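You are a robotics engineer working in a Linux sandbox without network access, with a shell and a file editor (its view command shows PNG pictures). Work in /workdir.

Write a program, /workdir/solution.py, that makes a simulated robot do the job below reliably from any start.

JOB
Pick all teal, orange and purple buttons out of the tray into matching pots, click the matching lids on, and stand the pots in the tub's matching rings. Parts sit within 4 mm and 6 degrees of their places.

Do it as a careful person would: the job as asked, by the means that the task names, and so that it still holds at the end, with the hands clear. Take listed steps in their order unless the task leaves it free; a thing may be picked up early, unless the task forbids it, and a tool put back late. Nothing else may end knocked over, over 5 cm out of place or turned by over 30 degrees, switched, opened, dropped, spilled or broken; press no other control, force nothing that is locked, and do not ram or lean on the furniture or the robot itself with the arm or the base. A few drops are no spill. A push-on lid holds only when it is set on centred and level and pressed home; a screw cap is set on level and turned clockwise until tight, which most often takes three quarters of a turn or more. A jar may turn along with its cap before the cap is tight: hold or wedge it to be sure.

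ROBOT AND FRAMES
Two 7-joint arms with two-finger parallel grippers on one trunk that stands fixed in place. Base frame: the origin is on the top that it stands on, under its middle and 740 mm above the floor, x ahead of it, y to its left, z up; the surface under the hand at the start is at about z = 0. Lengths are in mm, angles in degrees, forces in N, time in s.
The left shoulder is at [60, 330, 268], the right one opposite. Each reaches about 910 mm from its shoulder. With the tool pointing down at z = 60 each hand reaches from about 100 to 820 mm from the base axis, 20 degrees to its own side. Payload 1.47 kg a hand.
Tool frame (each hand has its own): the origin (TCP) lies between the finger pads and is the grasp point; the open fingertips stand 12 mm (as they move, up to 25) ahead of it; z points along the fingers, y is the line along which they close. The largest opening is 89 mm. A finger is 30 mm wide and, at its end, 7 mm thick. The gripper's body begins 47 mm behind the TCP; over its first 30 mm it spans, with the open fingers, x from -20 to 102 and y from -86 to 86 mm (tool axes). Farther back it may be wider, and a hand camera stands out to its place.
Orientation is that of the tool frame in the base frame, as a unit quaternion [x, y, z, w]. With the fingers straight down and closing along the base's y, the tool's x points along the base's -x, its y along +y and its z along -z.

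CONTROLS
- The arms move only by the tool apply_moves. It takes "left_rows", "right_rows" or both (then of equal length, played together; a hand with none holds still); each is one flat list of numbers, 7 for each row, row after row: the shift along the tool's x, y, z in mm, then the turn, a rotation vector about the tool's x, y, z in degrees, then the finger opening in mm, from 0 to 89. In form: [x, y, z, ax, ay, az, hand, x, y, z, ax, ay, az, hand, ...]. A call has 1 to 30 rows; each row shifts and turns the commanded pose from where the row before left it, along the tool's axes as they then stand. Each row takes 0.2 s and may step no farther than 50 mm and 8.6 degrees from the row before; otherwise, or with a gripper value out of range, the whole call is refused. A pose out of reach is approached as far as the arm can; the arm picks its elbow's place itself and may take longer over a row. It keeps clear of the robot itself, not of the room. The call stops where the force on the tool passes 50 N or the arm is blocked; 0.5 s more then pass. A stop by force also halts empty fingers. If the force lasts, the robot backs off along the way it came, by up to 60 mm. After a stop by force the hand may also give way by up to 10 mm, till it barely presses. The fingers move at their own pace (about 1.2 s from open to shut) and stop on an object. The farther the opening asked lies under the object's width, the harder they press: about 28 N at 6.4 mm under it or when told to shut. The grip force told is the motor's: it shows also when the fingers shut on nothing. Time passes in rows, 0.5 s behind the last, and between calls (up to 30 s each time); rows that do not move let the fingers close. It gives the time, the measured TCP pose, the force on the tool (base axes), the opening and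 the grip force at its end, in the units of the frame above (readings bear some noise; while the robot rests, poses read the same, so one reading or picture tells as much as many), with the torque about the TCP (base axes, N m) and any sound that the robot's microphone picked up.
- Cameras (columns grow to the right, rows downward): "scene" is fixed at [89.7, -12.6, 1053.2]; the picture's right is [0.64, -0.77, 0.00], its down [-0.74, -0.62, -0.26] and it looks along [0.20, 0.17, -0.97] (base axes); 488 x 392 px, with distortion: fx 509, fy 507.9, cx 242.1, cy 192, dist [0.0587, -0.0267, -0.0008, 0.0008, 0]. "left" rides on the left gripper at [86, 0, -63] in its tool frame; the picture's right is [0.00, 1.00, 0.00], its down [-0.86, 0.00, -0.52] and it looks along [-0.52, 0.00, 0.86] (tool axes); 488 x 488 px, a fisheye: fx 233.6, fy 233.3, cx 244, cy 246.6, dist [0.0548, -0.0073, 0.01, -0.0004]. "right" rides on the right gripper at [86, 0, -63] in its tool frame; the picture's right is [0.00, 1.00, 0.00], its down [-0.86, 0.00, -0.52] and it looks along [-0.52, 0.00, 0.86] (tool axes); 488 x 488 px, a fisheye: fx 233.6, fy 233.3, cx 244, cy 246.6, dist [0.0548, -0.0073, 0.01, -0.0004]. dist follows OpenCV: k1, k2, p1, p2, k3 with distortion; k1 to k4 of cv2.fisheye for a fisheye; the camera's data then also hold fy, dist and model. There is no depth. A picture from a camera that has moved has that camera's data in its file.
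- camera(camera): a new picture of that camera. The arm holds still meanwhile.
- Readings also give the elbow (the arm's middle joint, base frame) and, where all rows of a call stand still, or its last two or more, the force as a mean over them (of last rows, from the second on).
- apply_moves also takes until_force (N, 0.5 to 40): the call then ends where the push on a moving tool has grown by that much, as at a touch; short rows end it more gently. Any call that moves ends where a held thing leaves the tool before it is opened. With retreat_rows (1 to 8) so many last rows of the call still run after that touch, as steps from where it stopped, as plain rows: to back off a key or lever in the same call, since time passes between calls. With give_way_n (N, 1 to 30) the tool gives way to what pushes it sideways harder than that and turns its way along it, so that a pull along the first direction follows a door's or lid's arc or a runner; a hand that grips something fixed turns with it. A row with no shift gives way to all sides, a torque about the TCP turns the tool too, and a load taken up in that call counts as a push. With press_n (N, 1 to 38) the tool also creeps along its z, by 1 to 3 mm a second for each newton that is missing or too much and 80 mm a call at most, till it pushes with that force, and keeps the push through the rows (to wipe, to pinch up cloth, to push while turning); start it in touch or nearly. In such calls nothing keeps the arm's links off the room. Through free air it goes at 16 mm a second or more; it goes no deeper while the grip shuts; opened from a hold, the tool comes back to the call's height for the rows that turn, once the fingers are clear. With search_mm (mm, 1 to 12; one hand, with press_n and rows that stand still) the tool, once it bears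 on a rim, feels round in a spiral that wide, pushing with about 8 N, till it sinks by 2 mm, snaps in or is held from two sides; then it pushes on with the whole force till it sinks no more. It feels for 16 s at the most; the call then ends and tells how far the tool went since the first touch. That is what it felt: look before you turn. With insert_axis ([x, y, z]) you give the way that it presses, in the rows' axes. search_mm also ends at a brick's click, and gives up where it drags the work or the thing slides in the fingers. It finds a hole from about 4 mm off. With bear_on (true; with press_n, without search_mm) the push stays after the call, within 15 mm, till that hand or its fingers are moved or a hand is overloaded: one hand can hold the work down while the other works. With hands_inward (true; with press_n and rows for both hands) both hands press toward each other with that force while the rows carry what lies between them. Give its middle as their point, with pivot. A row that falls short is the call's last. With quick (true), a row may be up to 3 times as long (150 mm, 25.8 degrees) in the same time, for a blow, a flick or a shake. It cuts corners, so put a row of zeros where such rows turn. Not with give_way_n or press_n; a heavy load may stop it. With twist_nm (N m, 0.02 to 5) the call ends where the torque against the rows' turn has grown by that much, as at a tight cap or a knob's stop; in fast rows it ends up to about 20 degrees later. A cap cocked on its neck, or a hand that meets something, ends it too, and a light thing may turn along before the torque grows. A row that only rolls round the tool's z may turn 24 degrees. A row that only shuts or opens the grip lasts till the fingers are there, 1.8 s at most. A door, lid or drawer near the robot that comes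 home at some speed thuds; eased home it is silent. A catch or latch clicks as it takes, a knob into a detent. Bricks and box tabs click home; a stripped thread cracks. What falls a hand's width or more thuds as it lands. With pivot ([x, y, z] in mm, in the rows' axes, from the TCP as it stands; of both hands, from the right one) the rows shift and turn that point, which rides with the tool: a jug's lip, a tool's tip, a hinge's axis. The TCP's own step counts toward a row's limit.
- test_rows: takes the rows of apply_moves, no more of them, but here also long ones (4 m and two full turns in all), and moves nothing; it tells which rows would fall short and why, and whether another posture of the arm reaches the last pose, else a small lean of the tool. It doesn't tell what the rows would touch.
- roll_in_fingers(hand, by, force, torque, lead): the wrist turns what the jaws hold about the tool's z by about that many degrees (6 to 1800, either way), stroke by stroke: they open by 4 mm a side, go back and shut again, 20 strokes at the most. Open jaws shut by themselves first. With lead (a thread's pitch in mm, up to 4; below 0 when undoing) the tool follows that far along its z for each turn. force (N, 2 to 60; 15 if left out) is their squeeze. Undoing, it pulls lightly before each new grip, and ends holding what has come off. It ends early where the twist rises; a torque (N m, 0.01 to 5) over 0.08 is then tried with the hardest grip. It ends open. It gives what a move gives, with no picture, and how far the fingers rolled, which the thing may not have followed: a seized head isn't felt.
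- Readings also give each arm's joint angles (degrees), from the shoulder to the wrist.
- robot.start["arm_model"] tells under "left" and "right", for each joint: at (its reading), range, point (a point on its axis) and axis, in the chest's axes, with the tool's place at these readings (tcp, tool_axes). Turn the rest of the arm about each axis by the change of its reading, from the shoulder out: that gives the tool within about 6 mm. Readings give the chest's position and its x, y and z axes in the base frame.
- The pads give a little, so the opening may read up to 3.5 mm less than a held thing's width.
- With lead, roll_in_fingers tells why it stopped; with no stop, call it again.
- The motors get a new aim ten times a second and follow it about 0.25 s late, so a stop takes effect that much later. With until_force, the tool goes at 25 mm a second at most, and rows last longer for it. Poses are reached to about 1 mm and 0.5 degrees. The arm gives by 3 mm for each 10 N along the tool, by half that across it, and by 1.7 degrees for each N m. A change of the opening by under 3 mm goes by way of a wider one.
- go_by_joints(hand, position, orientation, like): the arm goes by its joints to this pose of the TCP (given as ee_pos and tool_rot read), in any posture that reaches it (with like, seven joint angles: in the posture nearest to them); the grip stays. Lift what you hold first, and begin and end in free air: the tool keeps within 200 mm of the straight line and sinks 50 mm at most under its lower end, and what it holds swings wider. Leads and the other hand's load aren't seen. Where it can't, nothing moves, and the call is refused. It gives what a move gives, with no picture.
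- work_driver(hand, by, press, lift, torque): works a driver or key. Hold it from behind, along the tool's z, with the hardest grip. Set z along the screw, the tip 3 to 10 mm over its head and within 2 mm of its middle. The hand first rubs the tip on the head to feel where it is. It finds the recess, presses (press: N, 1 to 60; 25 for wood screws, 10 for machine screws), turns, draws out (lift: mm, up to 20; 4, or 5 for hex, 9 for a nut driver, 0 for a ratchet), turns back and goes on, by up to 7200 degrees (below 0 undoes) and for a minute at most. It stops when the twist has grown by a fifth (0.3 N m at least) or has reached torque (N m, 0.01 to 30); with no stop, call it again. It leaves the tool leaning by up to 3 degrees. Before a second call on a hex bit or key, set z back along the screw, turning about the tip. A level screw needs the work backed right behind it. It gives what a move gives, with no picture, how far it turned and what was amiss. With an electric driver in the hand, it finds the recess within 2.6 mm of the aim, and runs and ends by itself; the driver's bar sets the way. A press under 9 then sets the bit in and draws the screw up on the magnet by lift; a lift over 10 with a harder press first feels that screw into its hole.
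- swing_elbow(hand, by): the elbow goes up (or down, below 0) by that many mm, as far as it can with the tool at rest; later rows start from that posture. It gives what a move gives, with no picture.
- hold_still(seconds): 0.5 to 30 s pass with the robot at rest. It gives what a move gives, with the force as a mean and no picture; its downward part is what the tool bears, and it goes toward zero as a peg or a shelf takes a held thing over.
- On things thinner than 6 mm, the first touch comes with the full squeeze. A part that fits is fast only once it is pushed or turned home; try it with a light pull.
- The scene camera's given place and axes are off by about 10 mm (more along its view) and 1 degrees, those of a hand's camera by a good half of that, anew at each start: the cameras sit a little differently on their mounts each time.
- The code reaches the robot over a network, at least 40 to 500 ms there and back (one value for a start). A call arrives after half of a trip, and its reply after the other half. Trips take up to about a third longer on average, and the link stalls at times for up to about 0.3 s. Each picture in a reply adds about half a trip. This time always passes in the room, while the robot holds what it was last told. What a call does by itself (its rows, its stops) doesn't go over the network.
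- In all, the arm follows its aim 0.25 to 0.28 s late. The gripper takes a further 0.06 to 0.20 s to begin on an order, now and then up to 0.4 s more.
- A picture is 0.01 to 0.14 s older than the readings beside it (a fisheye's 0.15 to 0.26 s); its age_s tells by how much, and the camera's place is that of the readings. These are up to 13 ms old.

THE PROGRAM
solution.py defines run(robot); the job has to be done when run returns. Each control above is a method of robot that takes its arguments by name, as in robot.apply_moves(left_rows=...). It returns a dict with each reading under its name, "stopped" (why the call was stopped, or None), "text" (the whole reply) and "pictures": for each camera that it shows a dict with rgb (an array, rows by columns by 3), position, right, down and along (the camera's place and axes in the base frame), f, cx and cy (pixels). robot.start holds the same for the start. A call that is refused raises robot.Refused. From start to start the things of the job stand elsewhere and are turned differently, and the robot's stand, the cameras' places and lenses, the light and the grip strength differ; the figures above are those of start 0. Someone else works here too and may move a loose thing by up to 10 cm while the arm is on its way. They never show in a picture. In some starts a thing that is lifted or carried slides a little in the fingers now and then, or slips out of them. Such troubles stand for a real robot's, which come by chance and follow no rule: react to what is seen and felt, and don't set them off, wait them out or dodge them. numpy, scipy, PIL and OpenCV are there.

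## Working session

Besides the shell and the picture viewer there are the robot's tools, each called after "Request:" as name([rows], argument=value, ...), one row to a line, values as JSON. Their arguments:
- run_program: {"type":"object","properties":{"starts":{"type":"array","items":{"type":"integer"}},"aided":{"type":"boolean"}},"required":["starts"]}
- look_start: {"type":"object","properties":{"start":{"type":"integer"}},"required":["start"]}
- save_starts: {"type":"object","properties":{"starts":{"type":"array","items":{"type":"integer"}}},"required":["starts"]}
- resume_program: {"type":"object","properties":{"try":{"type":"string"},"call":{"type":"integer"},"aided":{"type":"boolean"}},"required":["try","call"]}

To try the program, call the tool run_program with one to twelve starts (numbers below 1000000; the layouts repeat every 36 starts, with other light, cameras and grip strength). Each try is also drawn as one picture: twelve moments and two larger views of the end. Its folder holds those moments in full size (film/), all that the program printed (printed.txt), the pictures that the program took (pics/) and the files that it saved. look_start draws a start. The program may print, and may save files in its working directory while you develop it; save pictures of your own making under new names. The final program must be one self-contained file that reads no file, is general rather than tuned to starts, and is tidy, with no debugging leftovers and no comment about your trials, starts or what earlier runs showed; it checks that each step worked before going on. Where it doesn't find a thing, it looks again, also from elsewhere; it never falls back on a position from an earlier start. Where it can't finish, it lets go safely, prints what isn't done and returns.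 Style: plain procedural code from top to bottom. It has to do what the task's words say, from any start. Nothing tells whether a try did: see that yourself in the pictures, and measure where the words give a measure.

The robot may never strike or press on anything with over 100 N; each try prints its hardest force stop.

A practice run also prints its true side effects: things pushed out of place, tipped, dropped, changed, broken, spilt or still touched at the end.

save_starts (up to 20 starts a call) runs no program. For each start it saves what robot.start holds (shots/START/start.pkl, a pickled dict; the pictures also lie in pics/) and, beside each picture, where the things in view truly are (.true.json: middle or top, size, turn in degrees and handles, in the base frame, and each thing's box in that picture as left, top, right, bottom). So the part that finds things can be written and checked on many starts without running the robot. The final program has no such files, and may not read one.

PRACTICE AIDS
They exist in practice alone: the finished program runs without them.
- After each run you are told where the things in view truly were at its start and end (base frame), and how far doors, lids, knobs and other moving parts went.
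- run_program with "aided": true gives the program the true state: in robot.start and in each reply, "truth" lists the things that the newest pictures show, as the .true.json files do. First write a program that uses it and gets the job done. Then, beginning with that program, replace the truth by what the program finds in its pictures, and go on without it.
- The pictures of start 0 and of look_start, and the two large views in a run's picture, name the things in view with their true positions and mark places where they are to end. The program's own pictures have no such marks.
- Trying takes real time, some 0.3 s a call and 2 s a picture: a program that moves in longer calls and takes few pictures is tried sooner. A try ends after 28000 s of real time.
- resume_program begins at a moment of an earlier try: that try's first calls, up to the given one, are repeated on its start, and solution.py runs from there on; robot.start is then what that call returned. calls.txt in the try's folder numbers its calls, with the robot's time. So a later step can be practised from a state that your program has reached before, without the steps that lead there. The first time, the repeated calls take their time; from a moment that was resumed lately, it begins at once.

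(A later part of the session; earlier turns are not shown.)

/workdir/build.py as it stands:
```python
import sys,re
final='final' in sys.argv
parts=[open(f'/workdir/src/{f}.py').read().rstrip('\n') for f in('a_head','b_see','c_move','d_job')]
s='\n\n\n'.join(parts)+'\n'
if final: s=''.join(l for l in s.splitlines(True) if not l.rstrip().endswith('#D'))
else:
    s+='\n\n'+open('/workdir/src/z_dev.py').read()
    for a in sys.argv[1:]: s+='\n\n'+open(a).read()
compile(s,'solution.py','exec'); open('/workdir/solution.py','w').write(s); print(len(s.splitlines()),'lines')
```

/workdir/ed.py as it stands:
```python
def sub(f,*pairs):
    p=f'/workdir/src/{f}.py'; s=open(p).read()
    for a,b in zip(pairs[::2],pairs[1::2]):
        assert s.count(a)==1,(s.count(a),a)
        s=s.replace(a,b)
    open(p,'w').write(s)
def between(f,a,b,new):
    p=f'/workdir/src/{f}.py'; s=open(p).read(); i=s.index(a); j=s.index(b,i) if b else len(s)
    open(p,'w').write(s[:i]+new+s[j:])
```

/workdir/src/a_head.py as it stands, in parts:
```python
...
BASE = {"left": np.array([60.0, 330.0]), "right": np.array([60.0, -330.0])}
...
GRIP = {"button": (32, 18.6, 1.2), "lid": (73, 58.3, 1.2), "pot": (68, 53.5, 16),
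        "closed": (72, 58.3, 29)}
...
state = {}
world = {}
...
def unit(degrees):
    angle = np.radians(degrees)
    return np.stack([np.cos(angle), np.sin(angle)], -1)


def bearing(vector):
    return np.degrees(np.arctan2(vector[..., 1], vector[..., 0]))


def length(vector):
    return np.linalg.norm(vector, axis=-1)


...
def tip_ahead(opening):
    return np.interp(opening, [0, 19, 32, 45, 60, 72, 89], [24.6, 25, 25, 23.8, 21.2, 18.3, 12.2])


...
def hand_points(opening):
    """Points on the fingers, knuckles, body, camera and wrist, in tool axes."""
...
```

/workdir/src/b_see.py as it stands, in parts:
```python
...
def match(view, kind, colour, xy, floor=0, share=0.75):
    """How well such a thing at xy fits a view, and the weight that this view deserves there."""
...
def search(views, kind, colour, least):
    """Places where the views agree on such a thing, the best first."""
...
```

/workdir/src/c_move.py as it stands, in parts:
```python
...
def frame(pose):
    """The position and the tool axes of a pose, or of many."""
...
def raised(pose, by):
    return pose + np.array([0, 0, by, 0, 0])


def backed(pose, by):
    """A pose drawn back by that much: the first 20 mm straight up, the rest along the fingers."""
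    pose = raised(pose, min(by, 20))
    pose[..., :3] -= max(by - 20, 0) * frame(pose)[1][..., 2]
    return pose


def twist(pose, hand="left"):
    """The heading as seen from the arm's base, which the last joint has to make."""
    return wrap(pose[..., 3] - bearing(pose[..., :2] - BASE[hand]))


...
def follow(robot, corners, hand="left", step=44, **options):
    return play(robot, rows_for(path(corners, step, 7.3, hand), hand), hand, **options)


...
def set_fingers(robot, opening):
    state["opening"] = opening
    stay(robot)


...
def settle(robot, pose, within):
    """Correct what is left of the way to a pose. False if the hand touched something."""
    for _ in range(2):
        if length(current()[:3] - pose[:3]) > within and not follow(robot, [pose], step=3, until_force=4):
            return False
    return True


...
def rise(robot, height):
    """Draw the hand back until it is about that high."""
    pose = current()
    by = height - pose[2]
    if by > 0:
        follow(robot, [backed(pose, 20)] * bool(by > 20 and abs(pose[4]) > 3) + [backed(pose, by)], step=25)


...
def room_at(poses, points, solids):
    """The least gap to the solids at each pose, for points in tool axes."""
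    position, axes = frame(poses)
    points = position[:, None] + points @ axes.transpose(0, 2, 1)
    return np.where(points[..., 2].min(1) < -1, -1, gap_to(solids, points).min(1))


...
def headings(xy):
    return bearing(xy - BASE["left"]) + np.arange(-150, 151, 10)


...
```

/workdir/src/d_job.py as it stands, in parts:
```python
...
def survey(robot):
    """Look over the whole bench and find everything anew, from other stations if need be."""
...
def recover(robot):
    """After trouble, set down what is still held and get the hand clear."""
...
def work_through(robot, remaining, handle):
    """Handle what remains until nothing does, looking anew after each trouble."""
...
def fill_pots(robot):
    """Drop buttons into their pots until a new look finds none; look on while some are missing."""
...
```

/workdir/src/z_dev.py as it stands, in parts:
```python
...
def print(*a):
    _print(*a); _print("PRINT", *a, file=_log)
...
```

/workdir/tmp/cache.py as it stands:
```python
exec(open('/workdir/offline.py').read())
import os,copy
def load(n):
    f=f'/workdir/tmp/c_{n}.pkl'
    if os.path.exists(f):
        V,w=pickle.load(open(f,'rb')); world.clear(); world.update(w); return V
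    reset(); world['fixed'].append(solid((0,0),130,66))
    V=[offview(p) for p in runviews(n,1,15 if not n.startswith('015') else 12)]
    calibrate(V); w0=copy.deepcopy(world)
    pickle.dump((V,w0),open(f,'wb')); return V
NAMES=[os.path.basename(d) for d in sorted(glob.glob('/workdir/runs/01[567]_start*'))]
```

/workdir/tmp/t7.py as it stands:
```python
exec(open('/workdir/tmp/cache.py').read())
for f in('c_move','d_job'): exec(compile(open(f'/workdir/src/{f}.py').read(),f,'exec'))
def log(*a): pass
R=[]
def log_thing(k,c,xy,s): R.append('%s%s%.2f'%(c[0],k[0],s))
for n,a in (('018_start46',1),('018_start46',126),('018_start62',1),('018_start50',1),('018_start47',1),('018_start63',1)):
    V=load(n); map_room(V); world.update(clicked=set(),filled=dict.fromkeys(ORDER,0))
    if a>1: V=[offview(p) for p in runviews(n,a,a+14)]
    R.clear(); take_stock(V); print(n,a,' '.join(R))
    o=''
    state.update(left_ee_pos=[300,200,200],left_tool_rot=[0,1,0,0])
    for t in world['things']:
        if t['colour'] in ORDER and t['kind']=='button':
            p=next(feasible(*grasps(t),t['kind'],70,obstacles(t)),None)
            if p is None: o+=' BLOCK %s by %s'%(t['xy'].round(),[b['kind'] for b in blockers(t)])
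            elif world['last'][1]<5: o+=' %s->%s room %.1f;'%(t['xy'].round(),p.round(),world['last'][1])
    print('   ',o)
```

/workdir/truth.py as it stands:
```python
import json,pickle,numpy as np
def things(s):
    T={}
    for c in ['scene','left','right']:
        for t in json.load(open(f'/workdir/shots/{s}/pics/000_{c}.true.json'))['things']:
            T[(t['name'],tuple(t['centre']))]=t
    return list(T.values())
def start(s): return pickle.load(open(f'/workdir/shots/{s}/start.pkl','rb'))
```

```bash
cd /workdir && grep -H "locate pic" runs/020_start*/log.txt | grep -E " (ring|pot) " | awk '{print}' | python3 -c "
import sys,re
L=[(float(re.search(r'fit ([-\d.]+)',l)[1]),l.strip()) for l in sys.stdin]
for f,l in sorted(L)[:14]: print(l[5:190])
"
```

```text
020_start43/log.txt:632   locate pic 113 orange ring fit 0.23 share 0.30 shift [-1.3  1.2] ERR prior [ 0.7 -1.3] best [4.5 2.4] found [-0.6 -0.1] z 12.0 tilt 0
020_start43/log.txt:535   locate pic 93 orange ring fit 0.32 share 0.33 shift [0.1 0.2] ERR prior [-1.  -0.6] best [3.  0.2] found [-0.9 -0.4] z 12.0 tilt 0
020_start46/log.txt:267   locate pic 46 purple pot fit 0.33 share 0.43 shift [0.7 1.2] ERR prior [-0.2  0.2] best [-0.1  3.2] found [0.5 1.4] z 21.0 tilt 0
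020_start46/log.txt:662   locate pic 111 orange ring fit 0.44 share 0.36 shift [-1.9  0.2] ERR prior [0.4 0.9] best [1.3 1.3] found [-1.5  1.1] z 12.0 tilt 0
020_start46/log.txt:451   locate pic 76 purple pot fit 0.61 share 0.66 shift [-0.2  0. ] ERR prior [-0.6  1.6] best [-1.6  0.4] found [-0.8  1.6] z 21.0 tilt 0
020_start46/log.txt:234   locate pic 44 purple pot fit 0.64 share 0.68 shift [-0.3 -0.5] ERR prior [0.1 0.8] best [-0.8  1.5] found [-0.2  0.2] z 21.0 tilt 0
020_start46/log.txt:446   locate pic 75 purple pot fit 0.70 share 0.77 shift [-0.5  0.8] ERR prior [-0.2  0.8] best [-0.9  1.4] found [-0.6  1.6] z 21.0 tilt 0
020_start37/log.txt:805   locate pic 107 teal ring fit 0.76 share 0.38 shift [-0.8  1.1] ERR prior [ 0.5 -1. ] best [ 1.4 -1.3] found [-0.3  0.1] z 12.0 tilt 0
020_start47/log.txt:330   locate pic 45 purple pot fit 0.84 share 0.92 shift [ 0.  -0.4] ERR prior [-0.8 -0. ] best [-0.7 -0.3] found [-0.8 -0.5] z 21.0 tilt 0
020_start43/log.txt:265   locate pic 49 teal pot fit 0.85 share 0.96 shift [0.3 0.5] ERR prior [-0.4  0. ] best [-0.1  0.9] found [-0.2  0.5] z 21.0 tilt 0
020_start50/log.txt:276   locate pic 37 purple pot fit 0.85 share 0.89 shift [-0. -0.] ERR prior [0.5 0.4] best [0.5 0.4] found [0.4 0.4] z 21.0 tilt 0
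020_start47/log.txt:273   locate pic 38 teal pot fit 0.86 share 0.89 shift [-0.3 -0.9] ERR prior [-0.6  1.3] best [-0.9  0.7] found [-0.9  0.4] z 21.0 tilt 0
020_start47/log.txt:278   locate pic 39 teal pot fit 0.86 share 0.86 shift [-0.1  0.1] ERR prior [-0.9  0.4] best [-0.9  0.4] found [-1.   0.5] z 21.0 tilt 0
020_start50/log.txt:271   locate pic 36 purple pot fit 0.88 share 0.97 shift [0.3 1. ] ERR prior [ 0.2 -0.6] best [0.2 0.4] found [0.5 0.4] z 21.0 tilt 0
```

```bash
cd /workdir && cat crop.py; ls runs/020_start43/pics | sed -n '220,232p'; python3 - <<'EOF'
from PIL import Image
import glob
def g(r,n):
    f=sorted(glob.glob(f'/workdir/runs/{r}/pics/*_left.png')); return f
for r in ('020_start43','020_start46'): print(len(g(r,0)),g(r,0)[:3])
EOF
```

```text
import sys,glob,cv2,numpy as np
# crop.py run half cx cy cols idx...
F=sorted(glob.glob(f'/workdir/runs/{sys.argv[1]}/pics/*_left.png'),key=lambda f:int(f.split('/')[-1].split('_')[0])); h,cx,cy,cols=map(int,sys.argv[2:6]); ims=[]
for i in sys.argv[6:]:
    im=cv2.resize(cv2.imread(F[int(i)])[cy-h:cy+h,cx-h:cx+h],(400,400),interpolation=cv2.INTER_CUBIC); cv2.putText(im,i,(3,15),0,0.5,(0,0,255),1); ims.append(im)
while len(ims)%cols: ims.append(ims[0]*0)
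cv2.imwrite('/workdir/tmp/m2.png',np.vstack([np.hstack(ims[i:i+cols]) for i in range(0,len(ims),cols)]))
525_left.png
529_left.json
529_left.png
532_left.json
532_left.png
541_left.json
541_left.png
548_left.json
548_left.png
551_left.json
551_left.png
559_left.json
559_left.png
147 ['/workdir/runs/020_start43/pics/000_left.png', '/workdir/runs/020_start43/pics/012_left.png', '/workdir/runs/020_start43/pics/016_left.png']
131 ['/workdir/runs/020_start46/pics/000_left.png', '/workdir/runs/020_start46/pics/012_left.png', '/workdir/runs/020_start46/pics/016_left.png']
```

```bash
cd /workdir && python3 - <<'EOF'
import glob,cv2,numpy as np
def P(r,i):
    F=sorted(glob.glob(f'/workdir/runs/{r}/pics/*_left.png'),key=lambda f:int(f.split('/')[-1].split('_')[0])); return cv2.imread(F[i])
cv2.imwrite('tmp/m2.png',np.hstack([P('020_start43',113),P('020_start46',46),P('020_start46',111)]))
EOF
```

```text
(no output)
```

View /workdir/tmp/m2.png

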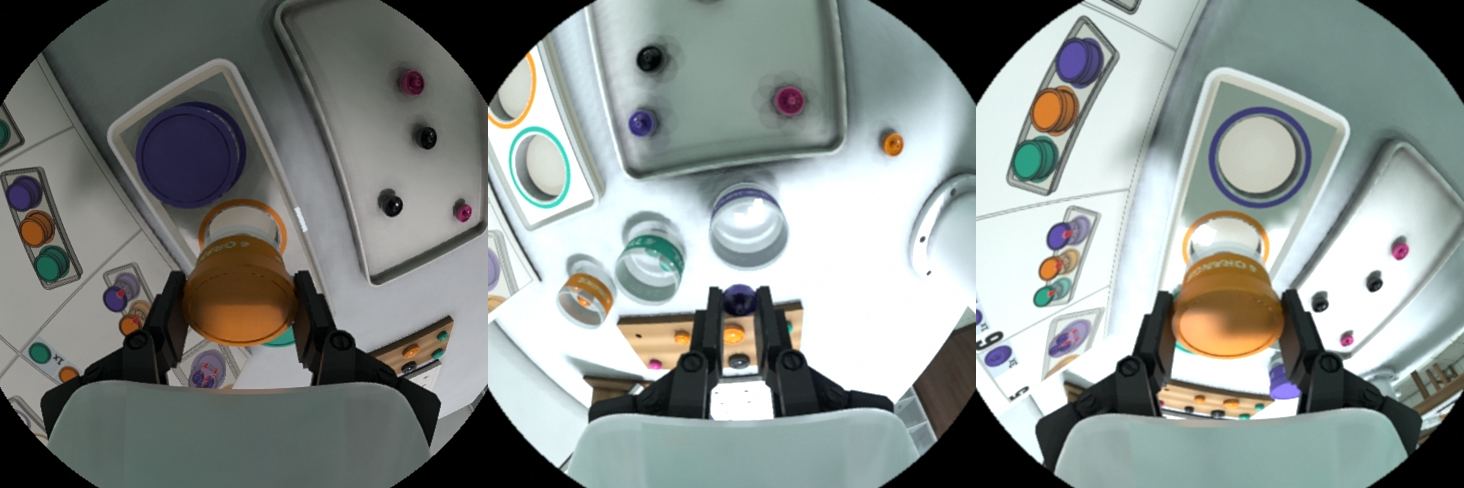

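```bash
cd /workdir && cp -r src tmp/src_020 && python3 - <<'EOF'
from ed import sub,between
between('c_move','def backed(','def twist(','''def backed(pose, by):
    """A pose drawn back along the fingers; unless they lean far inward, the first 20 mm straight up."""
    pose, up = np.array(pose), min(by, 20) * (pose[..., 4] > -25)
    pose[..., :3] -= (by - up)[..., None] * frame(pose)[1][..., 2]
    pose[..., 2] += up
    return pose


''')
sub('c_move',
'''    if follow(robot, [raised(pose, slow)], step=10, until_force=4) and settle(robot, raised(pose, slow), within):
''','''    near = backed(pose, slow)
    if follow(robot, [near], step=10, until_force=4) and settle(robot, near, within):
''',
'''    like = [side * bearing(pose[:2] - BASE[hand]), -20, 0, 125, 0, 75, -side * twist(pose, hand)]
    state.update(robot.go_by_joints(hand=hand, position=position.tolist(), like=list(map(float, like)),
''','''    like = np.array(state[hand + "_joint angles"], float)
    like[::2] = side * bearing(pose[:2] - BASE[hand]), 0, 0, -side * twist(pose, hand)
    state.update(robot.go_by_joints(hand=hand, position=position.tolist(), like=like.tolist(),
''',
'''def reach_margin(poses):
    """How far poses lie within what the left arm can do; negative outside."""
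''','''def reach_margin(poses, opening):
    """How far poses lie within what the left arm can do; negative outside."""
''',
'''    fingers = [length((position + side * axes[..., 1])[..., :2] - base) - 98
               for side in (-47, 47) for base in BASE.values()]
''','''    # The robot keeps the fingers well away from the arms' bases, though less so near the bench.
    kept = 98 - 0.55 * np.clip(52 - position[..., 2], 0, 25)
    fingers = [length((position + side * (opening / 2 + 3) * axes[..., 1])[..., :2] - base - (10, 0)) - kept
               for side in (-1, 1) for base in BASE.values()]
''',
'''    points = hand_points(max(state["opening"], state["left_gripper_width"]))
    points = np.vstack([points, held["points"]]) if held else points
''','''    opening = max(state["opening"], state["left_gripper_width"])
    points = np.vstack([hand_points(opening), held["points"]]) if held else hand_points(opening)
''',
'reach_margin(ends).min() - 3','reach_margin(ends, opening).min() - 3',
'''        if reach_margin(poses).min() >= least_reach and room_at(poses, points, solids).min() >= least_room:
            yield corners
''','''        if reach_margin(poses, opening).min() >= least_reach:
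            if room_at(poses, points, solids).min() >= least_room:
                yield corners
''',
'reach_margin(here) > 12','reach_margin(here, 89) > 12',
'margin = reach_margin(ways).min(1)','margin = reach_margin(ways, GRIP[kind][0]).min(1)',
'np.minimum(reach_margin(poses), reach_margin(raised(poses, 50)))','np.minimum(reach_margin(poses, 76), reach_margin(raised(poses, 50), 76))',
)
between('c_move','''    if kind in ("button", "lid"):
        choices''','''        for heading in headings(thing["xy"]):
            poses.append''','''    # Each choice is a lean, how far toward the camera the thing sits between the pads, and a cost.
    if kind in ("button", "lid"):
        choices = [(0, shift, abs(shift) / 2) for shift in (0, -4, 4, -8, 8, -10, 10)]
        choices += [(lean, -np.clip(0.45 * lean, -9, 9), abs(lean) / 4 + min(abs(lean), 20) / 4.5)
                    for lean in (-35, -30, -20, -10, 10, 15, 20, 30, 40)]
        choices += [(-30, 5, 20), (-30, 2, 27)]
    else:
        choices = [(0, 0, 0), (0, -5, 2.5), (0, 5, 2.5), (-10, 0, 2.5), (-20, 0, 5), (-30, 0, 7.5)]
    poses, costs = [], []
    for (lean, shift, cost), aside in product(choices, (0, -3.5, 3.5)):
        cos, sin = unit(lean)
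        z = floor + tips + tip_ahead(width) * cos + 15 * abs(sin)
        ahead = (shift + (z - floor - tips - 5) * sin) / cos
        cost += 2.1 * abs(aside) + (2 if kind == "button" else 9) * (lean != 0)
''')
sub('d_job',
'match(view, kind, colour, near, floor, 0.4)','match(view, kind, colour, near, floor, 0.3 if kind == "ring" else 0.4)',
'(0.6 if kind == "button" else 0.35)','(0.6 if kind == "button" else 0.25)',
'''    world["held"] = None
    rise(robot, 130)
''','''    if world["held"]:
        kind, world["held"] = world["held"]["thing"]["kind"], None
        set_fingers(robot, GRIP[kind][0])
    rise(robot, 130)
''')
between('d_job','def work_through(','def fill_pots(','''def work_through(robot, remaining, handle):
    """Handle what remains until nothing does, looking anew after each trouble."""
    troubles, unsure = 0, False
    while unsure or remaining():
        try:
            if unsure:
                recover(robot)
                survey(robot)
            else:
                handle(robot, remaining()[troubles % len(remaining())])
            unsure = False
        except (Trouble, robot.Refused) as trouble:
            troubles, unsure = troubles + 1, True
            if troubles > 11:
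                recover(robot)
                raise
            print("Looking again:", trouble)


''')
EOF
grep -n "reach_margin" src/*.py tmp/t4.py tmp/t7.py | cut -c1-140; python3 tmp/t4.py
```

```text
src/c_move.py:149:def reach_margin(poses, opening):
src/c_move.py:190:    least_reach = min(0, reach_margin(ends, opening).min() - 3)
src/c_move.py:208:        if reach_margin(poses, opening).min() >= least_reach:
src/c_move.py:216:    if not world["held"] and abs(state["left_joint angles"][2]) > 22 and reach_margin(here, 89) > 12:
src/c_move.py:245:    margin = reach_margin(ways, GRIP[kind][0]).min(1)
src/c_move.py:322:    margin = np.minimum(reach_margin(poses, 76), reach_margin(raised(poses, 50), 76))
0 15 6s 
1 15 6s 
2 15 6s  [lid L688 lean 0 tw -150 room 25.5 m 0]
3 15 7s 
4 15 6s  [pot L215 lean 0 tw -140 room 43.0 m 4]
5 15 7s 
6 15 7s  [pot L218 lean 0 tw 100 room 20.3 m 7]
7 15 7s 
8 15 6s  [button L220 lean 0 tw -140 room 28.2 m 8]
9 15 7s  [pot L218 lean 0 tw -140 room 19.1 m 7]
10 15 5s  [button L126 lean 30 tw -121 room 24.9 m 15] [pot L217 lean 0 tw -140 room 42.3 m 6]
11 15 7s 
12 15 6s  [pot L214 lean 0 tw -140 room 24.5 m 3]
13 15 7s 
14 15 6s  [button L114 lean -30 tw 19 room 2.9 m 36]
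15 15 8s 
16 15 8s  [button L90 lean -30 tw -9 room 3.2 m 3]
17 15 7s 
18 15 7s 
19 15 8s  [pot L213 lean 0 tw -140 room 19.1 m 2]
20 15 7s 
21 15 7s 
22 15 8s  [pot L218 lean 0 tw -130 room 19.1 m 7]
23 15 8s  [button L218 lean 0 tw -140 room 28.2 m 6]
24 15 6s 
25 15 6s 
26 15 6s  [button L93 lean -30 tw -27 room 6.9 m 2]
27 15 6s 
28 15 7s 
29 15 7s 
30 15 7s 
31 15 6s 
32 15 6s 
33 15 7s  [pot L210 lean 0 tw -141 room 21.8 m 3] [lid L698 lean 0 tw -140 room 48.2 m 4]
34 15 8s 
35 15 7s 
```

```bash
cd /workdir && python3 build.py
```

```text
1329 lines
```

Request:
run_program(starts=[88,98,103,75,76,77,80,81,84,85,87,89], aided=true)

```text
start 88: the program ran to its end; ended at 957 s after 857 calls; force stops 0; side effects: none; picture: runs/024_start88/film.png
truly, at the start (base frame, mm): order tub middle [445.0, 120.0, 12.0], turned -90.0 degrees; teal button pot middle [374.0, 305.0, 21.0], turned -93.0 degrees; teal coat button middle [315.0, 14.0, 11.0], turned 20.0 degrees; teal coat button middle [141.0, 106.0, 7.0], turned 112.0 degrees; teal coat button middle [372.0, -55.0, 7.0], turned -114.0 degrees; teal coat button middle [442.0, 280.0, 7.0], turned 97.0 degrees; orange button pot middle [475.0, 347.0, 21.0], turned -86.0 degrees; orange coat button middle [248.0, -45.0, 7.0], turned 12.0 degrees; orange coat button middle [123.0, 13.0, 7.0], turned -108.0 degrees; orange coat button middle [157.0, 153.0, 7.0], turned -94.0 degrees; orange coat button middle [148.0, 57.0, 7.0], turned -72.0 degrees; purple button pot middle [291.0, 330.0, 21.0], turned -64.0 degrees; purple coat button middle [157.0, 273.0, 7.0], turned -111.0 degrees; purple coat button middle [149.0, 319.0, 7.0], turned -124.0 degrees; purple coat button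 middle [340.0, 112.0, 11.0], turned 75.0 degrees; teal snap lid middle [286.0, -157.0, 5.0], turned -62.0 degrees
truly, at the end (base frame, mm): order tub middle [445.0, 120.0, 12.0], turned -90.0 degrees; teal button pot middle [374.0, 305.0, 21.0], turned -93.0 degrees; teal coat button middle [382.0, 318.0, 12.0], turned 40.0 degrees; teal coat button middle [376.0, 289.0, 10.0], turned 89.0 degrees; teal coat button middle [366.0, 319.0, 12.0], turned 69.0 degrees; teal coat button middle [389.0, 302.0, 12.0], turned 175.0 degrees; orange button pot middle [476.0, 347.0, 21.0], turned -86.0 degrees; orange coat button middle [486.0, 336.0, 13.0], turned -144.0 degrees; orange coat button middle [487.0, 359.0, 12.0], turned -80.0 degrees; orange coat button middle [461.0, 344.0, 10.0], turned -104.0 degrees; orange coat button middle [470.0, 361.0, 10.0], turned 40.0 degrees; purple button pot middle [291.0, 331.0, 21.0], turned -64.0 degrees; purple coat button middle [288.0, 341.0, 12.0], turned 119.0 degrees; purple coat button middle [149.0, 319.0, 7.0], turned -124.0 degrees; purple coat button middle [289.0, 316.0, 10.0], turned -80.0 degrees; teal snap lid middle [286.0, -157.0, 5.0], turned -62.0 degrees
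Looking again: there is no free way for the hand with the purple button
Looking again: something is in the way over the purple pot
Looking again: there is no free way for the hand with the purple button
Looking again: there is no free way for the hand with the purple button
Looking again: there is no free way for the hand with the purple button
Looking again: there is no free way for the hand with the purple button
Looking again: there is no free way for the hand with the purple button
Looking again: there is no free way for the hand with the purple button
Looking again: there is no free way for the hand with the purple button
Looking again: there is no free way for the hand with the purple button
Looking again: there is no free way for the hand with the purple button
Giving up: there is no free way for the hand with the purple button
Not done: one purple button lies loose; not all purple buttons were seen to go into their pot; the teal lid is not on; the orange lid is not on; the purple lid is not on; the teal pot is not in its ring; the orange pot is not in its ring; the purple pot is not in its ring

start 98: the program ran to its end; ended at 896 s after 860 calls; force stops 0; side effects: none; picture: runs/024_start98/film.png
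truly, at the start (base frame, mm): order tub middle [445.0, 120.0, 12.0], turned -90.0 degrees; teal button pot middle [370.0, 341.0, 21.0], turned -85.0 degrees; teal coat button middle [478.0, -46.0, 7.0], turned 46.0 degrees; teal coat button middle [229.0, 278.0, 7.0], turned -7.0 degrees; teal coat button middle [96.0, 135.0, 7.0], turned 79.0 degrees; teal coat button middle [374.0, -64.0, 7.0], turned -121.0 degrees; orange button pot middle [541.0, 289.0, 21.0], turned 99.0 degrees; orange coat button middle [336.0, 40.0, 11.0], turned -74.0 degrees; orange coat button middle [219.0, 329.0, 7.0], turned -89.0 degrees; orange coat button middle [373.0, -149.0, 7.0], turned 116.0 degrees; orange coat button middle [153.0, 324.0, 7.0], turned -167.0 degrees; purple button pot middle [288.0, 312.0, 21.0], turned -92.0 degrees; purple coat button middle [200.0, 156.0, 7.0], turned 12.0 degrees; purple coat button middle [191.0, -52.0, 7.0], turned -83.0 degrees; purple coat button middle [236.0, -119.0, 7.0], turned -26.0 degrees; teal snap lid middle [285.0, -58.0, 5.0], turned 89.0 degrees
truly, at the end (base frame, mm): order tub middle [445.0, 120.0, 12.0], turned -90.0 degrees; teal button pot middle [370.0, 341.0, 21.0], turned -85.0 degrees; teal coat button middle [356.0, 352.0, 12.0], turned 51.0 degrees; teal coat button middle [385.0, 342.0, 10.0], turned 48.0 degrees; teal coat button middle [374.0, 356.0, 12.0], turned -125.0 degrees; teal coat button middle [365.0, 326.0, 10.0], turned -53.0 degrees; orange button pot middle [541.0, 289.0, 21.0], turned 99.0 degrees; orange coat button middle [536.0, 294.0, 10.0], turned -74.0 degrees; orange coat button middle [540.0, 275.0, 10.0], turned 12.0 degrees; orange coat button middle [524.0, 292.0, 23.0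], turned 110.0 degrees; orange coat button middle [153.0, 324.0, 7.0], turned -167.0 degrees; purple button pot middle [288.0, 311.0, 21.0], turned -92.0 degrees; purple coat button middle [300.0, 321.0, 10.0], turned -16.0 degrees; purple coat button middle [285.0, 300.0, 10.0], turned 155.0 degrees; purple coat button middle [282.0, 326.0, 12.0], turned 127.0 degrees; teal snap lid middle [285.0, -58.0, 5.0], turned 89.0 degrees
Looking again: there is no free way for the hand with the orange button
Looking again: there is no free way for the hand with the orange button
Looking again: there is no free way for the hand with the orange button
Looking again: there is no free way for the hand with the orange button
Looking again: there is no free way for the hand with the orange button
Looking again: there is no free way for the hand with the orange button
Looking again: there is no free way for the hand with the orange button
Looking again: there is no free way for the hand with the orange button
Looking again: there is no free way for the hand with the orange button
Looking again: there is no free way for the hand with the orange button
Looking again: there is no free way for the hand with the orange button
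Giving up: there is no free way for the hand with the orange button
Not done: one orange button lies loose; not all orange buttons were seen to go into their pot; the teal lid is not on; the orange lid is not on; the purple lid is not on; the teal pot is not in its ring; the orange pot is not in its ring; the purple pot is not in its ring

start 103: the program ran to its end; ended at 632 s after 447 calls; force stops 0; side effects: none; picture: runs/024_start103/film.png
truly, at the start (base frame, mm): order tub middle [437.0, 124.0, 12.0], turned -89.0 degrees; teal button pot middle [382.0, 340.0, 21.0], turned -98.0 degrees; teal coat button middle [164.0, -73.0, 7.0], turned 52.0 degrees; teal coat button middle [500.0, -176.0, 7.0], turned -67.0 degrees; teal coat button middle [269.0, 256.0, 7.0], turned -67.0 degrees; teal coat button middle [228.0, -128.0, 7.0], turned 88.0 degrees; orange button pot middle [502.0, 375.0, 21.0], turned 10.0 degrees; orange coat button middle [97.0, 243.0, 7.0], turned 145.0 degrees; orange coat button middle [356.0, 78.0, 11.0], turned -42.0 degrees; orange coat button middle [285.0, -173.0, 7.0], turned -40.0 degrees; orange coat button middle [150.0, 249.0, 7.0], turned 80.0 degrees; purple button pot middle [290.0, 317.0, 21.0], turned -107.0 degrees; purple coat button middle [192.0, 232.0, 7.0], turned 123.0 degrees; purple coat button middle [275.0, 20.0, 11.0], turned 172.0 degrees; purple coat button middle [143.0, 110.0, 7.0], turned 139.0 degrees; teal snap lid middle [373.0, -68.0, 5.0], turned -78.0 degrees
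truly, at the end (base frame, mm): order tub middle [441.0, 123.0, 12.0], turned -91.0 degrees; teal button pot middle [441.0, 197.0, 24.0], turned -120.0 degrees; orange button pot middle [441.0, 122.0, 24.0], turned -26.0 degrees; purple button pot middle [441.0, 49.0, 24.0], turned -136.0 degrees; teal snap lid middle [441.0, 197.0, 43.0], turned -47.0 degrees; orange snap lid middle [441.0, 122.0, 43.0], turned -23.0 degrees; purple snap lid middle [441.0, 49.0, 43.0], turned 74.0 degrees; medium teal button middle [261.0, 474.0, 14.0], turned 90.0 degrees; small teal button middle [261.0, 416.0, 14.0], turned 90.0 degrees; large black button middle [317.0, 474.0, 14.0], turned 90.0 degrees; large orange button middle [317.0, 416.0, 14.0], turned 90.0 degrees; button block middle [345.0, 445.0, 6.0], turned -90.0 degrees; small black button middle [373.0, 474.0, 14.0], turned 90.0 degrees; small orange button middle [373.0, 416.0, 14.0], turned 90.0 degrees; small pink button middle [429.0, 474.0, 14.0], turned 90.0 degrees; empty shade card middle [335.0, 650.0, 7.0], turned -90.0 degrees
Done.

start 75: the program ran to its end; ended at 699 s after 493 calls; force stops 0; side effects: none; picture: runs/024_start75/film.png
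truly, at the start (base frame, mm): order tub middle [454.0, 132.0, 12.0], turned -88.0 degrees; teal button pot middle [408.0, 308.0, 21.0], turned -102.0 degrees; teal coat button middle [261.0, -34.0, 7.0], turned 99.0 degrees; teal coat button middle [174.0, -8.0, 7.0], turned -1.0 degrees; teal coat button middle [161.0, 187.0, 7.0], turned -47.0 degrees; teal coat button middle [492.0, 305.0, 7.0], turned -117.0 degrees; orange button pot middle [515.0, 417.0, 21.0], turned -5.0 degrees; orange coat button middle [285.0, 232.0, 11.0], turned 30.0 degrees; orange coat button middle [224.0, 93.0, 11.0], turned -152.0 degrees; orange coat button middle [432.0, -193.0, 7.0], turned -36.0 degrees; orange coat button middle [347.0, -170.0, 7.0], turned -99.0 degrees; purple button pot middle [300.0, 339.0, 21.0], turned 4.0 degrees; purple coat button middle [389.0, -118.0, 7.0], turned -11.0 degrees; purple coat button middle [350.0, 26.0, 11.0], turned -58.0 degrees; purple coat button middle [181.0, 141.0, 7.0], turned -75.0 degrees; teal snap lid middle [322.0, -64.0, 5.0], turned 93.0 degrees
truly, at the end (base frame, mm): order tub middle [454.0, 132.0, 12.0], turned -88.0 degrees; teal button pot middle [452.0, 205.0, 24.0], turned -115.0 degrees; orange button pot middle [454.0, 133.0, 24.0], turned -44.0 degrees; purple button pot middle [456.0, 57.0, 24.0], turned -32.0 degrees; teal snap lid middle [452.0, 205.0, 43.0], turned 132.0 degrees; orange snap lid middle [454.0, 133.0, 43.0], turned -29.0 degrees; purple snap lid middle [456.0, 57.0, 43.0], turned -107.0 degrees; medium teal button middle [261.0, 474.0, 14.0], turned 90.0 degrees; small teal button middle [261.0, 416.0, 14.0], turned 90.0 degrees; large black button middle [317.0, 474.0, 14.0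], turned 90.0 degrees; large orange button middle [317.0, 416.0, 14.0], turned 90.0 degrees; button block middle [345.0, 445.0, 6.0], turned -90.0 degrees; small black button middle [373.0, 474.0, 14.0], turned 90.0 degrees; small orange button middle [373.0, 416.0, 14.0], turned 90.0 degrees; small pink button middle [429.0, 474.0, 14.0], turned 90.0 degrees; empty shade card middle [335.0, 650.0, 7.0], turned -90.0 degrees
Looking again: the fingers missed the purple button
Done.

start 76: the program ran to its end; ended at 620 s after 498 calls; force stops 0; side effects: none; picture: runs/024_start76/film.png
truly, at the start (base frame, mm): order tub middle [445.0, 140.0, 12.0], turned -93.0 degrees; teal button pot middle [366.0, 326.0, 21.0], turned -78.0 degrees; teal coat button middle [245.0, -156.0, 7.0], turned -121.0 degrees; teal coat button middle [155.0, 274.0, 7.0], turned -6.0 degrees; teal coat button middle [123.0, 137.0, 7.0], turned 170.0 degrees; teal coat button middle [343.0, 78.0, 11.0], turned 117.0 degrees; orange button pot middle [468.0, 329.0, 21.0], turned -94.0 degrees; orange coat button middle [131.0, 216.0, 7.0], turned 151.0 degrees; orange coat button middle [380.0, -54.0, 7.0], turned 32.0 degrees; orange coat button middle [371.0, -133.0, 7.0], turned 54.0 degrees; orange coat button middle [170.0, 344.0, 7.0], turned -64.0 degrees; purple button pot middle [273.0, 304.0, 21.0], turned -100.0 degrees; purple coat button middle [343.0, -71.0, 7.0], turned -2.0 degrees; purple coat button middle [160.0, 74.0, 7.0], turned -108.0 degrees; purple coat button middle [223.0, -86.0, 7.0], turned 79.0 degrees; teal snap lid middle [454.0, -60.0, 5.0], turned -32.0 degrees
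truly, at the end (base frame, mm): order tub middle [444.0, 139.0, 12.0], turned -93.0 degrees; teal button pot middle [448.0, 213.0, 24.0], turned -93.0 degrees; orange button pot middle [444.0, 139.0, 24.0], turned -90.0 degrees; purple button pot middle [441.0, 64.0, 24.0], turned -100.0 degrees; teal snap lid middle [448.0, 213.0, 43.0], turned 46.0 degrees; orange snap lid middle [444.0, 139.0, 43.0], turned -159.0 degrees; purple snap lid middle [441.0, 64.0, 43.0], turned 161.0 degrees; medium teal button middle [261.0, 474.0, 14.0], turned 90.0 degrees; small teal button middle [261.0, 416.0, 14.0], turned 90.0 degrees; large black button middle [317.0, 474.0, 14.0], turned 90.0 degrees; large orange button middle [317.0, 416.0, 14.0], turned 90.0 degrees; button block middle [345.0, 445.0, 6.0], turned -90.0 degrees; small black button middle [373.0, 474.0, 14.0], turned 90.0 degrees; small orange button middle [373.0, 416.0, 14.0], turned 90.0 degrees; small pink button middle [429.0, 474.0, 14.0], turned 90.0 degrees; empty shade card middle [335.0, 650.0, 7.0], turned -90.0 degrees
Looking again: the purple pot is not where it was
Done.

start 77: the program ran to its end; ended at 690 s after 436 calls; force stops 0; side effects: none; picture: runs/024_start77/film.png
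truly, at the start (base frame, mm): order tub middle [444.0, 122.0, 12.0], turned -91.0 degrees; teal button pot middle [368.0, 342.0, 21.0], turned -79.0 degrees; teal coat button middle [184.0, 1.0, 7.0], turned 30.0 degrees; teal coat button middle [293.0, 290.0, 7.0], turned 179.0 degrees; teal coat button middle [185.0, 327.0, 7.0], turned 32.0 degrees; teal coat button middle [357.0, 49.0, 11.0], turned -92.0 degrees; orange button pot middle [452.0, 319.0, 21.0], turned 15.0 degrees; orange coat button middle [173.0, -105.0, 7.0], turned -169.0 degrees; orange coat button middle [364.0, -115.0, 7.0], turned 171.0 degrees; orange coat button middle [462.0, -59.0, 7.0], turned -51.0 degrees; orange coat button middle [295.0, 365.0, 7.0], turned 59.0 degrees; purple button pot middle [132.0, 122.0, 21.0], turned -112.0 degrees; purple coat button middle [250.0, 31.0, 11.0], turned -154.0 degrees; purple coat button middle [230.0, 319.0, 7.0], turned 12.0 degrees; purple coat button middle [305.0, -191.0, 7.0], turned 145.0 degrees; teal snap lid middle [284.0, -60.0, 5.0], turned -10.0 degrees
truly, at the end (base frame, mm): order tub middle [445.0, 122.0, 12.0], turned -91.0 degrees; teal button pot middle [446.0, 196.0, 24.0], turned -100.0 degrees; orange button pot middle [444.0, 121.0, 24.0], turned -11.0 degrees; purple button pot middle [444.0, 48.0, 24.0], turned -77.0 degrees; teal snap lid middle [446.0, 196.0, 43.0], turned 11.0 degrees; orange snap lid middle [444.0, 121.0, 43.0], turned -121.0 degrees; purple snap lid middle [444.0, 48.0, 43.0], turned -162.0 degrees; medium teal button middle [261.0, 474.0, 14.0], turned 90.0 degrees; small teal button middle [261.0, 416.0, 14.0], turned 90.0 degrees; large black button middle [317.0, 474.0, 14.0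], turned 90.0 degrees; large orange button middle [317.0, 416.0, 14.0], turned 90.0 degrees; button block middle [345.0, 445.0, 6.0], turned -90.0 degrees; small black button middle [373.0, 474.0, 14.0], turned 90.0 degrees; small orange button middle [373.0, 416.0, 14.0], turned 90.0 degrees; small pink button middle [429.0, 474.0, 14.0], turned 90.0 degrees; empty shade card middle [335.0, 650.0, 7.0], turned -90.0 degrees
Done.

start 80: the program ran to its end; ended at 611 s after 425 calls; force stops 0; side effects: none; picture: runs/024_start80/film.png
truly, at the start (base frame, mm): order tub middle [439.0, 131.0, 12.0], turned -91.0 degrees; teal button pot middle [379.0, 304.0, 21.0], turned -89.0 degrees; teal coat button middle [154.0, 254.0, 7.0], turned 163.0 degrees; teal coat button middle [179.0, 145.0, 7.0], turned -76.0 degrees; teal coat button middle [320.0, 277.0, 7.0], turned -170.0 degrees; teal coat button middle [324.0, 124.0, 11.0], turned 176.0 degrees; orange button pot middle [462.0, 328.0, 21.0], turned -83.0 degrees; orange coat button middle [446.0, -87.0, 7.0], turned -126.0 degrees; orange coat button middle [488.0, 390.0, 7.0], turned 158.0 degrees; orange coat button middle [124.0, 173.0, 7.0], turned -52.0 degrees; orange coat button middle [128.0, 92.0, 7.0], turned 124.0 degrees; purple button pot middle [305.0, 336.0, 21.0], turned -94.0 degrees; purple coat button middle [406.0, -84.0, 7.0], turned -17.0 degrees; purple coat button middle [226.0, 349.0, 7.0], turned 93.0 degrees; purple coat button middle [168.0, 313.0, 7.0], turned -133.0 degrees; teal snap lid middle [260.0, -69.0, 5.0], turned 161.0 degrees
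truly, at the end (base frame, mm): order tub middle [439.0, 131.0, 12.0], turned -91.0 degrees; teal button pot middle [440.0, 205.0, 24.0], turned -102.0 degrees; orange button pot middle [439.0, 132.0, 24.0], turned -111.0 degrees; purple button pot middle [438.0, 57.0, 24.0], turned -131.0 degrees; teal snap lid middle [440.0, 205.0, 43.0], turned -114.0 degrees; orange snap lid middle [439.0, 132.0, 43.0], turned 157.0 degrees; purple snap lid middle [438.0, 57.0, 43.0], turned -107.0 degrees; medium teal button middle [261.0, 474.0, 14.0], turned 90.0 degrees; small teal button middle [261.0, 416.0, 14.0], turned 90.0 degrees; large black button middle [317.0, 474.0, 14.0], turned 90.0 degrees; large orange button middle [317.0, 416.0, 14.0], turned 90.0 degrees; button block middle [345.0, 445.0, 6.0], turned -90.0 degrees; small black button middle [373.0, 474.0, 14.0], turned 90.0 degrees; small orange button middle [373.0, 416.0, 14.0], turned 90.0 degrees; small pink button middle [429.0, 474.0, 14.0], turned 90.0 degrees; empty shade card middle [335.0, 650.0, 7.0], turned -90.0 degrees
Done.

start 81: the program ran to its end; ended at 573 s after 449 calls; force stops 0; side effects: none; picture: runs/024_start81/film.png
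truly, at the start (base frame, mm): order tub middle [447.0, 120.0, 12.0], turned -90.0 degrees; teal button pot middle [367.0, 321.0, 21.0], turned 104.0 degrees; teal coat button middle [242.0, 272.0, 7.0], turned -102.0 degrees; teal coat button middle [126.0, 0.0, 7.0], turned -9.0 degrees; teal coat button middle [238.0, -38.0, 7.0], turned 151.0 degrees; teal coat button middle [321.0, 209.0, 11.0], turned 174.0 degrees; orange button pot middle [491.0, 303.0, 21.0], turned -104.0 degrees; orange coat button middle [165.0, -57.0, 7.0], turned 97.0 degrees; orange coat button middle [597.0, 369.0, 7.0], turned -18.0 degrees; orange coat button middle [139.0, 214.0, 7.0], turned 67.0 degrees; orange coat button middle [231.0, 22.0, 11.0], turned -28.0 degrees; purple button pot middle [278.0, 332.0, 21.0], turned -93.0 degrees; purple coat button middle [272.0, -138.0, 7.0], turned 15.0 degrees; purple coat button middle [130.0, 52.0, 7.0], turned -141.0 degrees; purple coat button middle [198.0, 296.0, 7.0], turned -54.0 degrees; teal snap lid middle [312.0, -59.0, 5.0], turned 71.0 degrees
truly, at the end (base frame, mm): order tub middle [446.0, 120.0, 12.0], turned -90.0 degrees; teal button pot middle [446.0, 195.0, 24.0], turned 86.0 degrees; orange button pot middle [445.0, 120.0, 24.0], turned -129.0 degrees; purple button pot middle [445.0, 46.0, 24.0], turned -121.0 degrees; teal snap lid middle [446.0, 195.0, 43.0], turned 118.0 degrees; orange snap lid middle [445.0, 120.0, 43.0], turned 111.0 degrees; purple snap lid middle [445.0, 46.0, 43.0], turned -75.0 degrees; medium teal button middle [261.0, 474.0, 14.0], turned 90.0 degrees; small teal button middle [261.0, 416.0, 14.0], turned 90.0 degrees; large black button middle [317.0, 474.0, 14.0], turned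 90.0 degrees; large orange button middle [317.0, 416.0, 14.0], turned 90.0 degrees; button block middle [345.0, 445.0, 6.0], turned -90.0 degrees; small black button middle [373.0, 474.0, 14.0], turned 90.0 degrees; small orange button middle [373.0, 416.0, 14.0], turned 90.0 degrees; small pink button middle [429.0, 474.0, 14.0], turned 90.0 degrees; empty shade card middle [335.0, 650.0, 7.0], turned -90.0 degrees
Done.

start 84: the program ran to its end; ended at 702 s after 516 calls; force stops 0; side effects: none; picture: runs/024_start84/film.png
truly, at the start (base frame, mm): order tub middle [449.0, 207.0, 12.0], turned -95.0 degrees; teal button pot middle [376.0, 444.0, 21.0], turned -119.0 degrees; teal coat button middle [339.0, -27.0, 7.0], turned -112.0 degrees; teal coat button middle [279.0, 137.0, 11.0], turned -97.0 degrees; teal coat button middle [344.0, 184.0, 11.0], turned 43.0 degrees; teal coat button middle [233.0, 269.0, 11.0], turned 7.0 degrees; orange button pot middle [459.0, 414.0, 21.0], turned -87.0 degrees; orange coat button middle [341.0, 362.0, 7.0], turned 162.0 degrees; orange coat button middle [284.0, 384.0, 7.0], turned 113.0 degrees; orange coat button middle [173.0, 163.0, 7.0], turned -11.0 degrees; orange coat button middle [535.0, 492.0, 7.0], turned 1.0 degrees; purple button pot middle [240.0, 446.0, 21.0], turned 102.0 degrees; purple coat button middle [499.0, 30.0, 7.0], turned 163.0 degrees; purple coat button middle [188.0, 374.0, 7.0], turned -10.0 degrees; purple coat button middle [269.0, 34.0, 7.0], turned -150.0 degrees; teal snap lid middle [590.0, -79.0, 5.0], turned 73.0 degrees
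truly, at the end (base frame, mm): order tub middle [449.0, 208.0, 12.0], turned -95.0 degrees; teal button pot middle [456.0, 281.0, 24.0], turned -146.0 degrees; orange button pot middle [449.0, 208.0, 24.0], turned -116.0 degrees; purple button pot middle [443.0, 135.0, 24.0], turned 53.0 degrees; teal snap lid middle [456.0, 281.0, 43.0], turned 84.0 degrees; orange snap lid middle [449.0, 208.0, 43.0], turned -9.0 degrees; purple snap lid middle [443.0, 135.0, 43.0], turned -55.0 degrees; small teal button middle [261.0, 516.0, 14.0], turned 90.0 degrees; large orange button middle [317.0, 516.0, 14.0], turned 90.0 degrees; medium teal button middle [261.0, 574.0, 14.0], turned 90.0 degrees; large black button middle [317.0, 574.0, 14.0], turned 90.0 degrees; small orange button middle [373.0, 516.0, 14.0], turned 90.0 degrees; button block middle [345.0, 545.0, 6.0], turned -90.0 degrees; small black button middle [373.0, 574.0, 14.0], turned 90.0 degrees; pink coat button middle [248.0, 307.0, 11.0], turned 90.0 degrees; small pink button middle [429.0, 574.0, 14.0], turned 90.0 degrees
Looking again: the purple lid did not click on
Done.

start 85: the program ran to its end; ended at 1082 s after 780 calls; force stops 0; side effects: none; picture: runs/024_start85/film.png
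truly, at the start (base frame, mm): order tub middle [445.0, 120.0, 12.0], turned -90.0 degrees; teal button pot middle [374.0, 344.0, 21.0], turned -92.0 degrees; teal coat button middle [300.0, 26.0, 11.0], turned 2.0 degrees; teal coat button middle [427.0, -152.0, 7.0], turned -85.0 degrees; teal coat button middle [329.0, 79.0, 11.0], turned -166.0 degrees; teal coat button middle [494.0, -148.0, 7.0], turned 174.0 degrees; orange button pot middle [464.0, 317.0, 21.0], turned -94.0 degrees; orange coat button middle [351.0, 11.0, 11.0], turned -107.0 degrees; orange coat button middle [216.0, 338.0, 7.0], turned -88.0 degrees; orange coat button middle [249.0, 69.0, 11.0], turned 109.0 degrees; orange coat button middle [206.0, -126.0, 7.0], turned -18.0 degrees; purple button pot middle [284.0, 340.0, 21.0], turned -79.0 degrees; purple coat button middle [129.0, 209.0, 7.0], turned 87.0 degrees; purple coat button middle [165.0, 57.0, 7.0], turned 22.0 degrees; purple coat button middle [175.0, 127.0, 7.0], turned -25.0 degrees; teal snap lid middle [273.0, -85.0, 5.0], turned 94.0 degrees
truly, at the end (base frame, mm): order tub middle [445.0, 120.0, 12.0], turned -90.0 degrees; teal button pot middle [374.0, 344.0, 21.0], turned -92.0 degrees; teal coat button middle [373.0, 360.0, 10.0], turned -149.0 degrees; teal coat button middle [359.0, 340.0, 10.0], turned -11.0 degrees; teal coat button middle [389.0, 349.0, 10.0], turned -111.0 degrees; teal coat button middle [379.0, 330.0, 10.0], turned 123.0 degrees; orange button pot middle [464.0, 317.0, 21.0], turned -94.0 degrees; orange coat button middle [351.0, 11.0, 11.0], turned -107.0 degrees; orange coat button middle [478.0, 319.0, 10.0], turned -97.0 degrees; orange coat button middle [456.0, 308.0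, 10.0], turned 176.0 degrees; orange coat button middle [466.0, 332.0, 13.0], turned 84.0 degrees; purple button pot middle [284.0, 340.0, 21.0], turned -80.0 degrees; purple coat button middle [277.0, 327.0, 10.0], turned -110.0 degrees; purple coat button middle [287.0, 355.0, 13.0], turned 45.0 degrees; purple coat button middle [299.0, 343.0, 10.0], turned -96.0 degrees; teal snap lid middle [273.0, -85.0, 5.0], turned 94.0 degrees
Looking again: the fingers missed the purple button
Looking again: there is no free way for the hand with the orange button
Looking again: there is no free way for the hand with the orange button
Looking again: there is no free way for the hand with the orange button
Looking again: there is no free way for the hand with the orange button
Looking again: there is no free way for the hand with the orange button
Looking again: there is no free way for the hand with the orange button
Looking again: there is no free way for the hand with the orange button
Looking again: there is no free way for the hand with the orange button
Looking again: there is no free way for the hand with the orange button
Looking again: there is no free way for the hand with the orange button
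Giving up: there is no free way for the hand with the orange button
Not done: one orange button lies loose; not all orange buttons were seen to go into their pot; the teal lid is not on; the orange lid is not on; the purple lid is not on; the teal pot is not in its ring; the orange pot is not in its ring; the purple pot is not in its ring

start 87: the program ran to its end; ended at 623 s after 458 calls; force stops 0; side effects: none; picture: runs/024_start87/film.png
truly, at the start (base frame, mm): order tub middle [450.0, 109.0, 12.0], turned -90.0 degrees; teal button pot middle [127.0, 221.0, 21.0], turned 87.0 degrees; teal coat button middle [315.0, 27.0, 11.0], turned 56.0 degrees; teal coat button middle [465.0, -61.0, 7.0], turned 5.0 degrees; teal coat button middle [199.0, 48.0, 7.0], turned 106.0 degrees; teal coat button middle [347.0, -172.0, 7.0], turned 6.0 degrees; orange button pot middle [420.0, 277.0, 21.0], turned 1.0 degrees; orange coat button middle [137.0, 12.0, 7.0], turned -45.0 degrees; orange coat button middle [251.0, 77.0, 11.0], turned 26.0 degrees; orange coat button middle [325.0, 294.0, 7.0], turned 128.0 degrees; orange coat button middle [486.0, -133.0, 7.0], turned 163.0 degrees; purple button pot middle [253.0, 330.0, 21.0], turned -86.0 degrees; purple coat button middle [310.0, -43.0, 7.0], turned 70.0 degrees; purple coat button middle [162.0, 151.0, 7.0], turned -103.0 degrees; purple coat button middle [106.0, 85.0, 7.0], turned 62.0 degrees; teal snap lid middle [120.0, -63.0, 5.0], turned 86.0 degrees
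truly, at the end (base frame, mm): order tub middle [453.0, 107.0, 12.0], turned -92.0 degrees; teal button pot middle [456.0, 180.0, 24.0], turned -175.0 degrees; orange button pot middle [454.0, 106.0, 24.0], turned -21.0 degrees; purple button pot middle [450.0, 33.0, 24.0], turned -142.0 degrees; teal snap lid middle [456.0, 180.0, 43.0], turned 147.0 degrees; orange snap lid middle [454.0, 106.0, 43.0], turned -98.0 degrees; purple snap lid middle [450.0, 33.0, 43.0], turned 108.0 degrees; medium teal button middle [261.0, 474.0, 14.0], turned 90.0 degrees; small teal button middle [261.0, 416.0, 14.0], turned 90.0 degrees; large black button middle [317.0, 474.0, 14.0], turned 90.0 degrees; large orange button middle [317.0, 416.0, 14.0], turned 90.0 degrees; button block middle [345.0, 445.0, 6.0], turned -90.0 degrees; small black button middle [373.0, 474.0, 14.0], turned 90.0 degrees; small orange button middle [373.0, 416.0, 14.0], turned 90.0 degrees; small pink button middle [429.0, 474.0, 14.0], turned 90.0 degrees; empty shade card middle [335.0, 650.0, 7.0], turned -90.0 degrees
Done.

start 89: the program ran to its end; ended at 710 s after 514 calls; force stops 0; side effects: none; picture: runs/024_start89/film.png
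truly, at the start (base frame, mm): order tub middle [451.0, 94.0, 12.0], turned -86.0 degrees; teal button pot middle [513.0, 425.0, 21.0], turned -105.0 degrees; teal coat button middle [240.0, 307.0, 7.0], turned -83.0 degrees; teal coat button middle [127.0, 80.0, 7.0], turned 5.0 degrees; teal coat button middle [451.0, -61.0, 7.0], turned 111.0 degrees; teal coat button middle [229.0, -37.0, 7.0], turned 128.0 degrees; orange button pot middle [489.0, 302.0, 21.0], turned -9.0 degrees; orange coat button middle [218.0, 367.0, 7.0], turned -46.0 degrees; orange coat button middle [164.0, -57.0, 7.0], turned 3.0 degrees; orange coat button middle [163.0, 155.0, 7.0], turned 130.0 degrees; orange coat button middle [377.0, 301.0, 7.0], turned -34.0 degrees; purple button pot middle [319.0, 298.0, 21.0], turned -4.0 degrees; purple coat button middle [176.0, 95.0, 7.0], turned -18.0 degrees; purple coat button middle [412.0, 247.0, 7.0], turned 79.0 degrees; purple coat button middle [257.0, 26.0, 11.0], turned -45.0 degrees; teal snap lid middle [301.0, -55.0, 5.0], turned 95.0 degrees
truly, at the end (base frame, mm): order tub middle [452.0, 94.0, 12.0], turned -86.0 degrees; teal button pot middle [447.0, 168.0, 24.0], turned -139.0 degrees; orange button pot middle [453.0, 94.0, 24.0], turned 3.0 degrees; purple button pot middle [456.0, 21.0, 24.0], turned -33.0 degrees; teal snap lid middle [447.0, 168.0, 43.0], turned 140.0 degrees; orange snap lid middle [453.0, 94.0, 43.0], turned -116.0 degrees; purple snap lid middle [456.0, 21.0, 43.0], turned -8.0 degrees; medium teal button middle [261.0, 474.0, 14.0], turned 90.0 degrees; small teal button middle [261.0, 416.0, 14.0], turned 90.0 degrees; large black button middle [317.0, 474.0, 14.0], turned 90.0 degrees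; large orange button middle [317.0, 416.0, 14.0], turned 90.0 degrees; button block middle [345.0, 445.0, 6.0], turned -90.0 degrees; small black button middle [373.0, 474.0, 14.0], turned 90.0 degrees; small orange button middle [373.0, 416.0, 14.0], turned 90.0 degrees; small pink button middle [429.0, 474.0, 14.0], turned 90.0 degrees; empty shade card middle [335.0, 650.0, 7.0], turned -90.0 degrees
Looking again: the fingers missed the teal button
Done.
```

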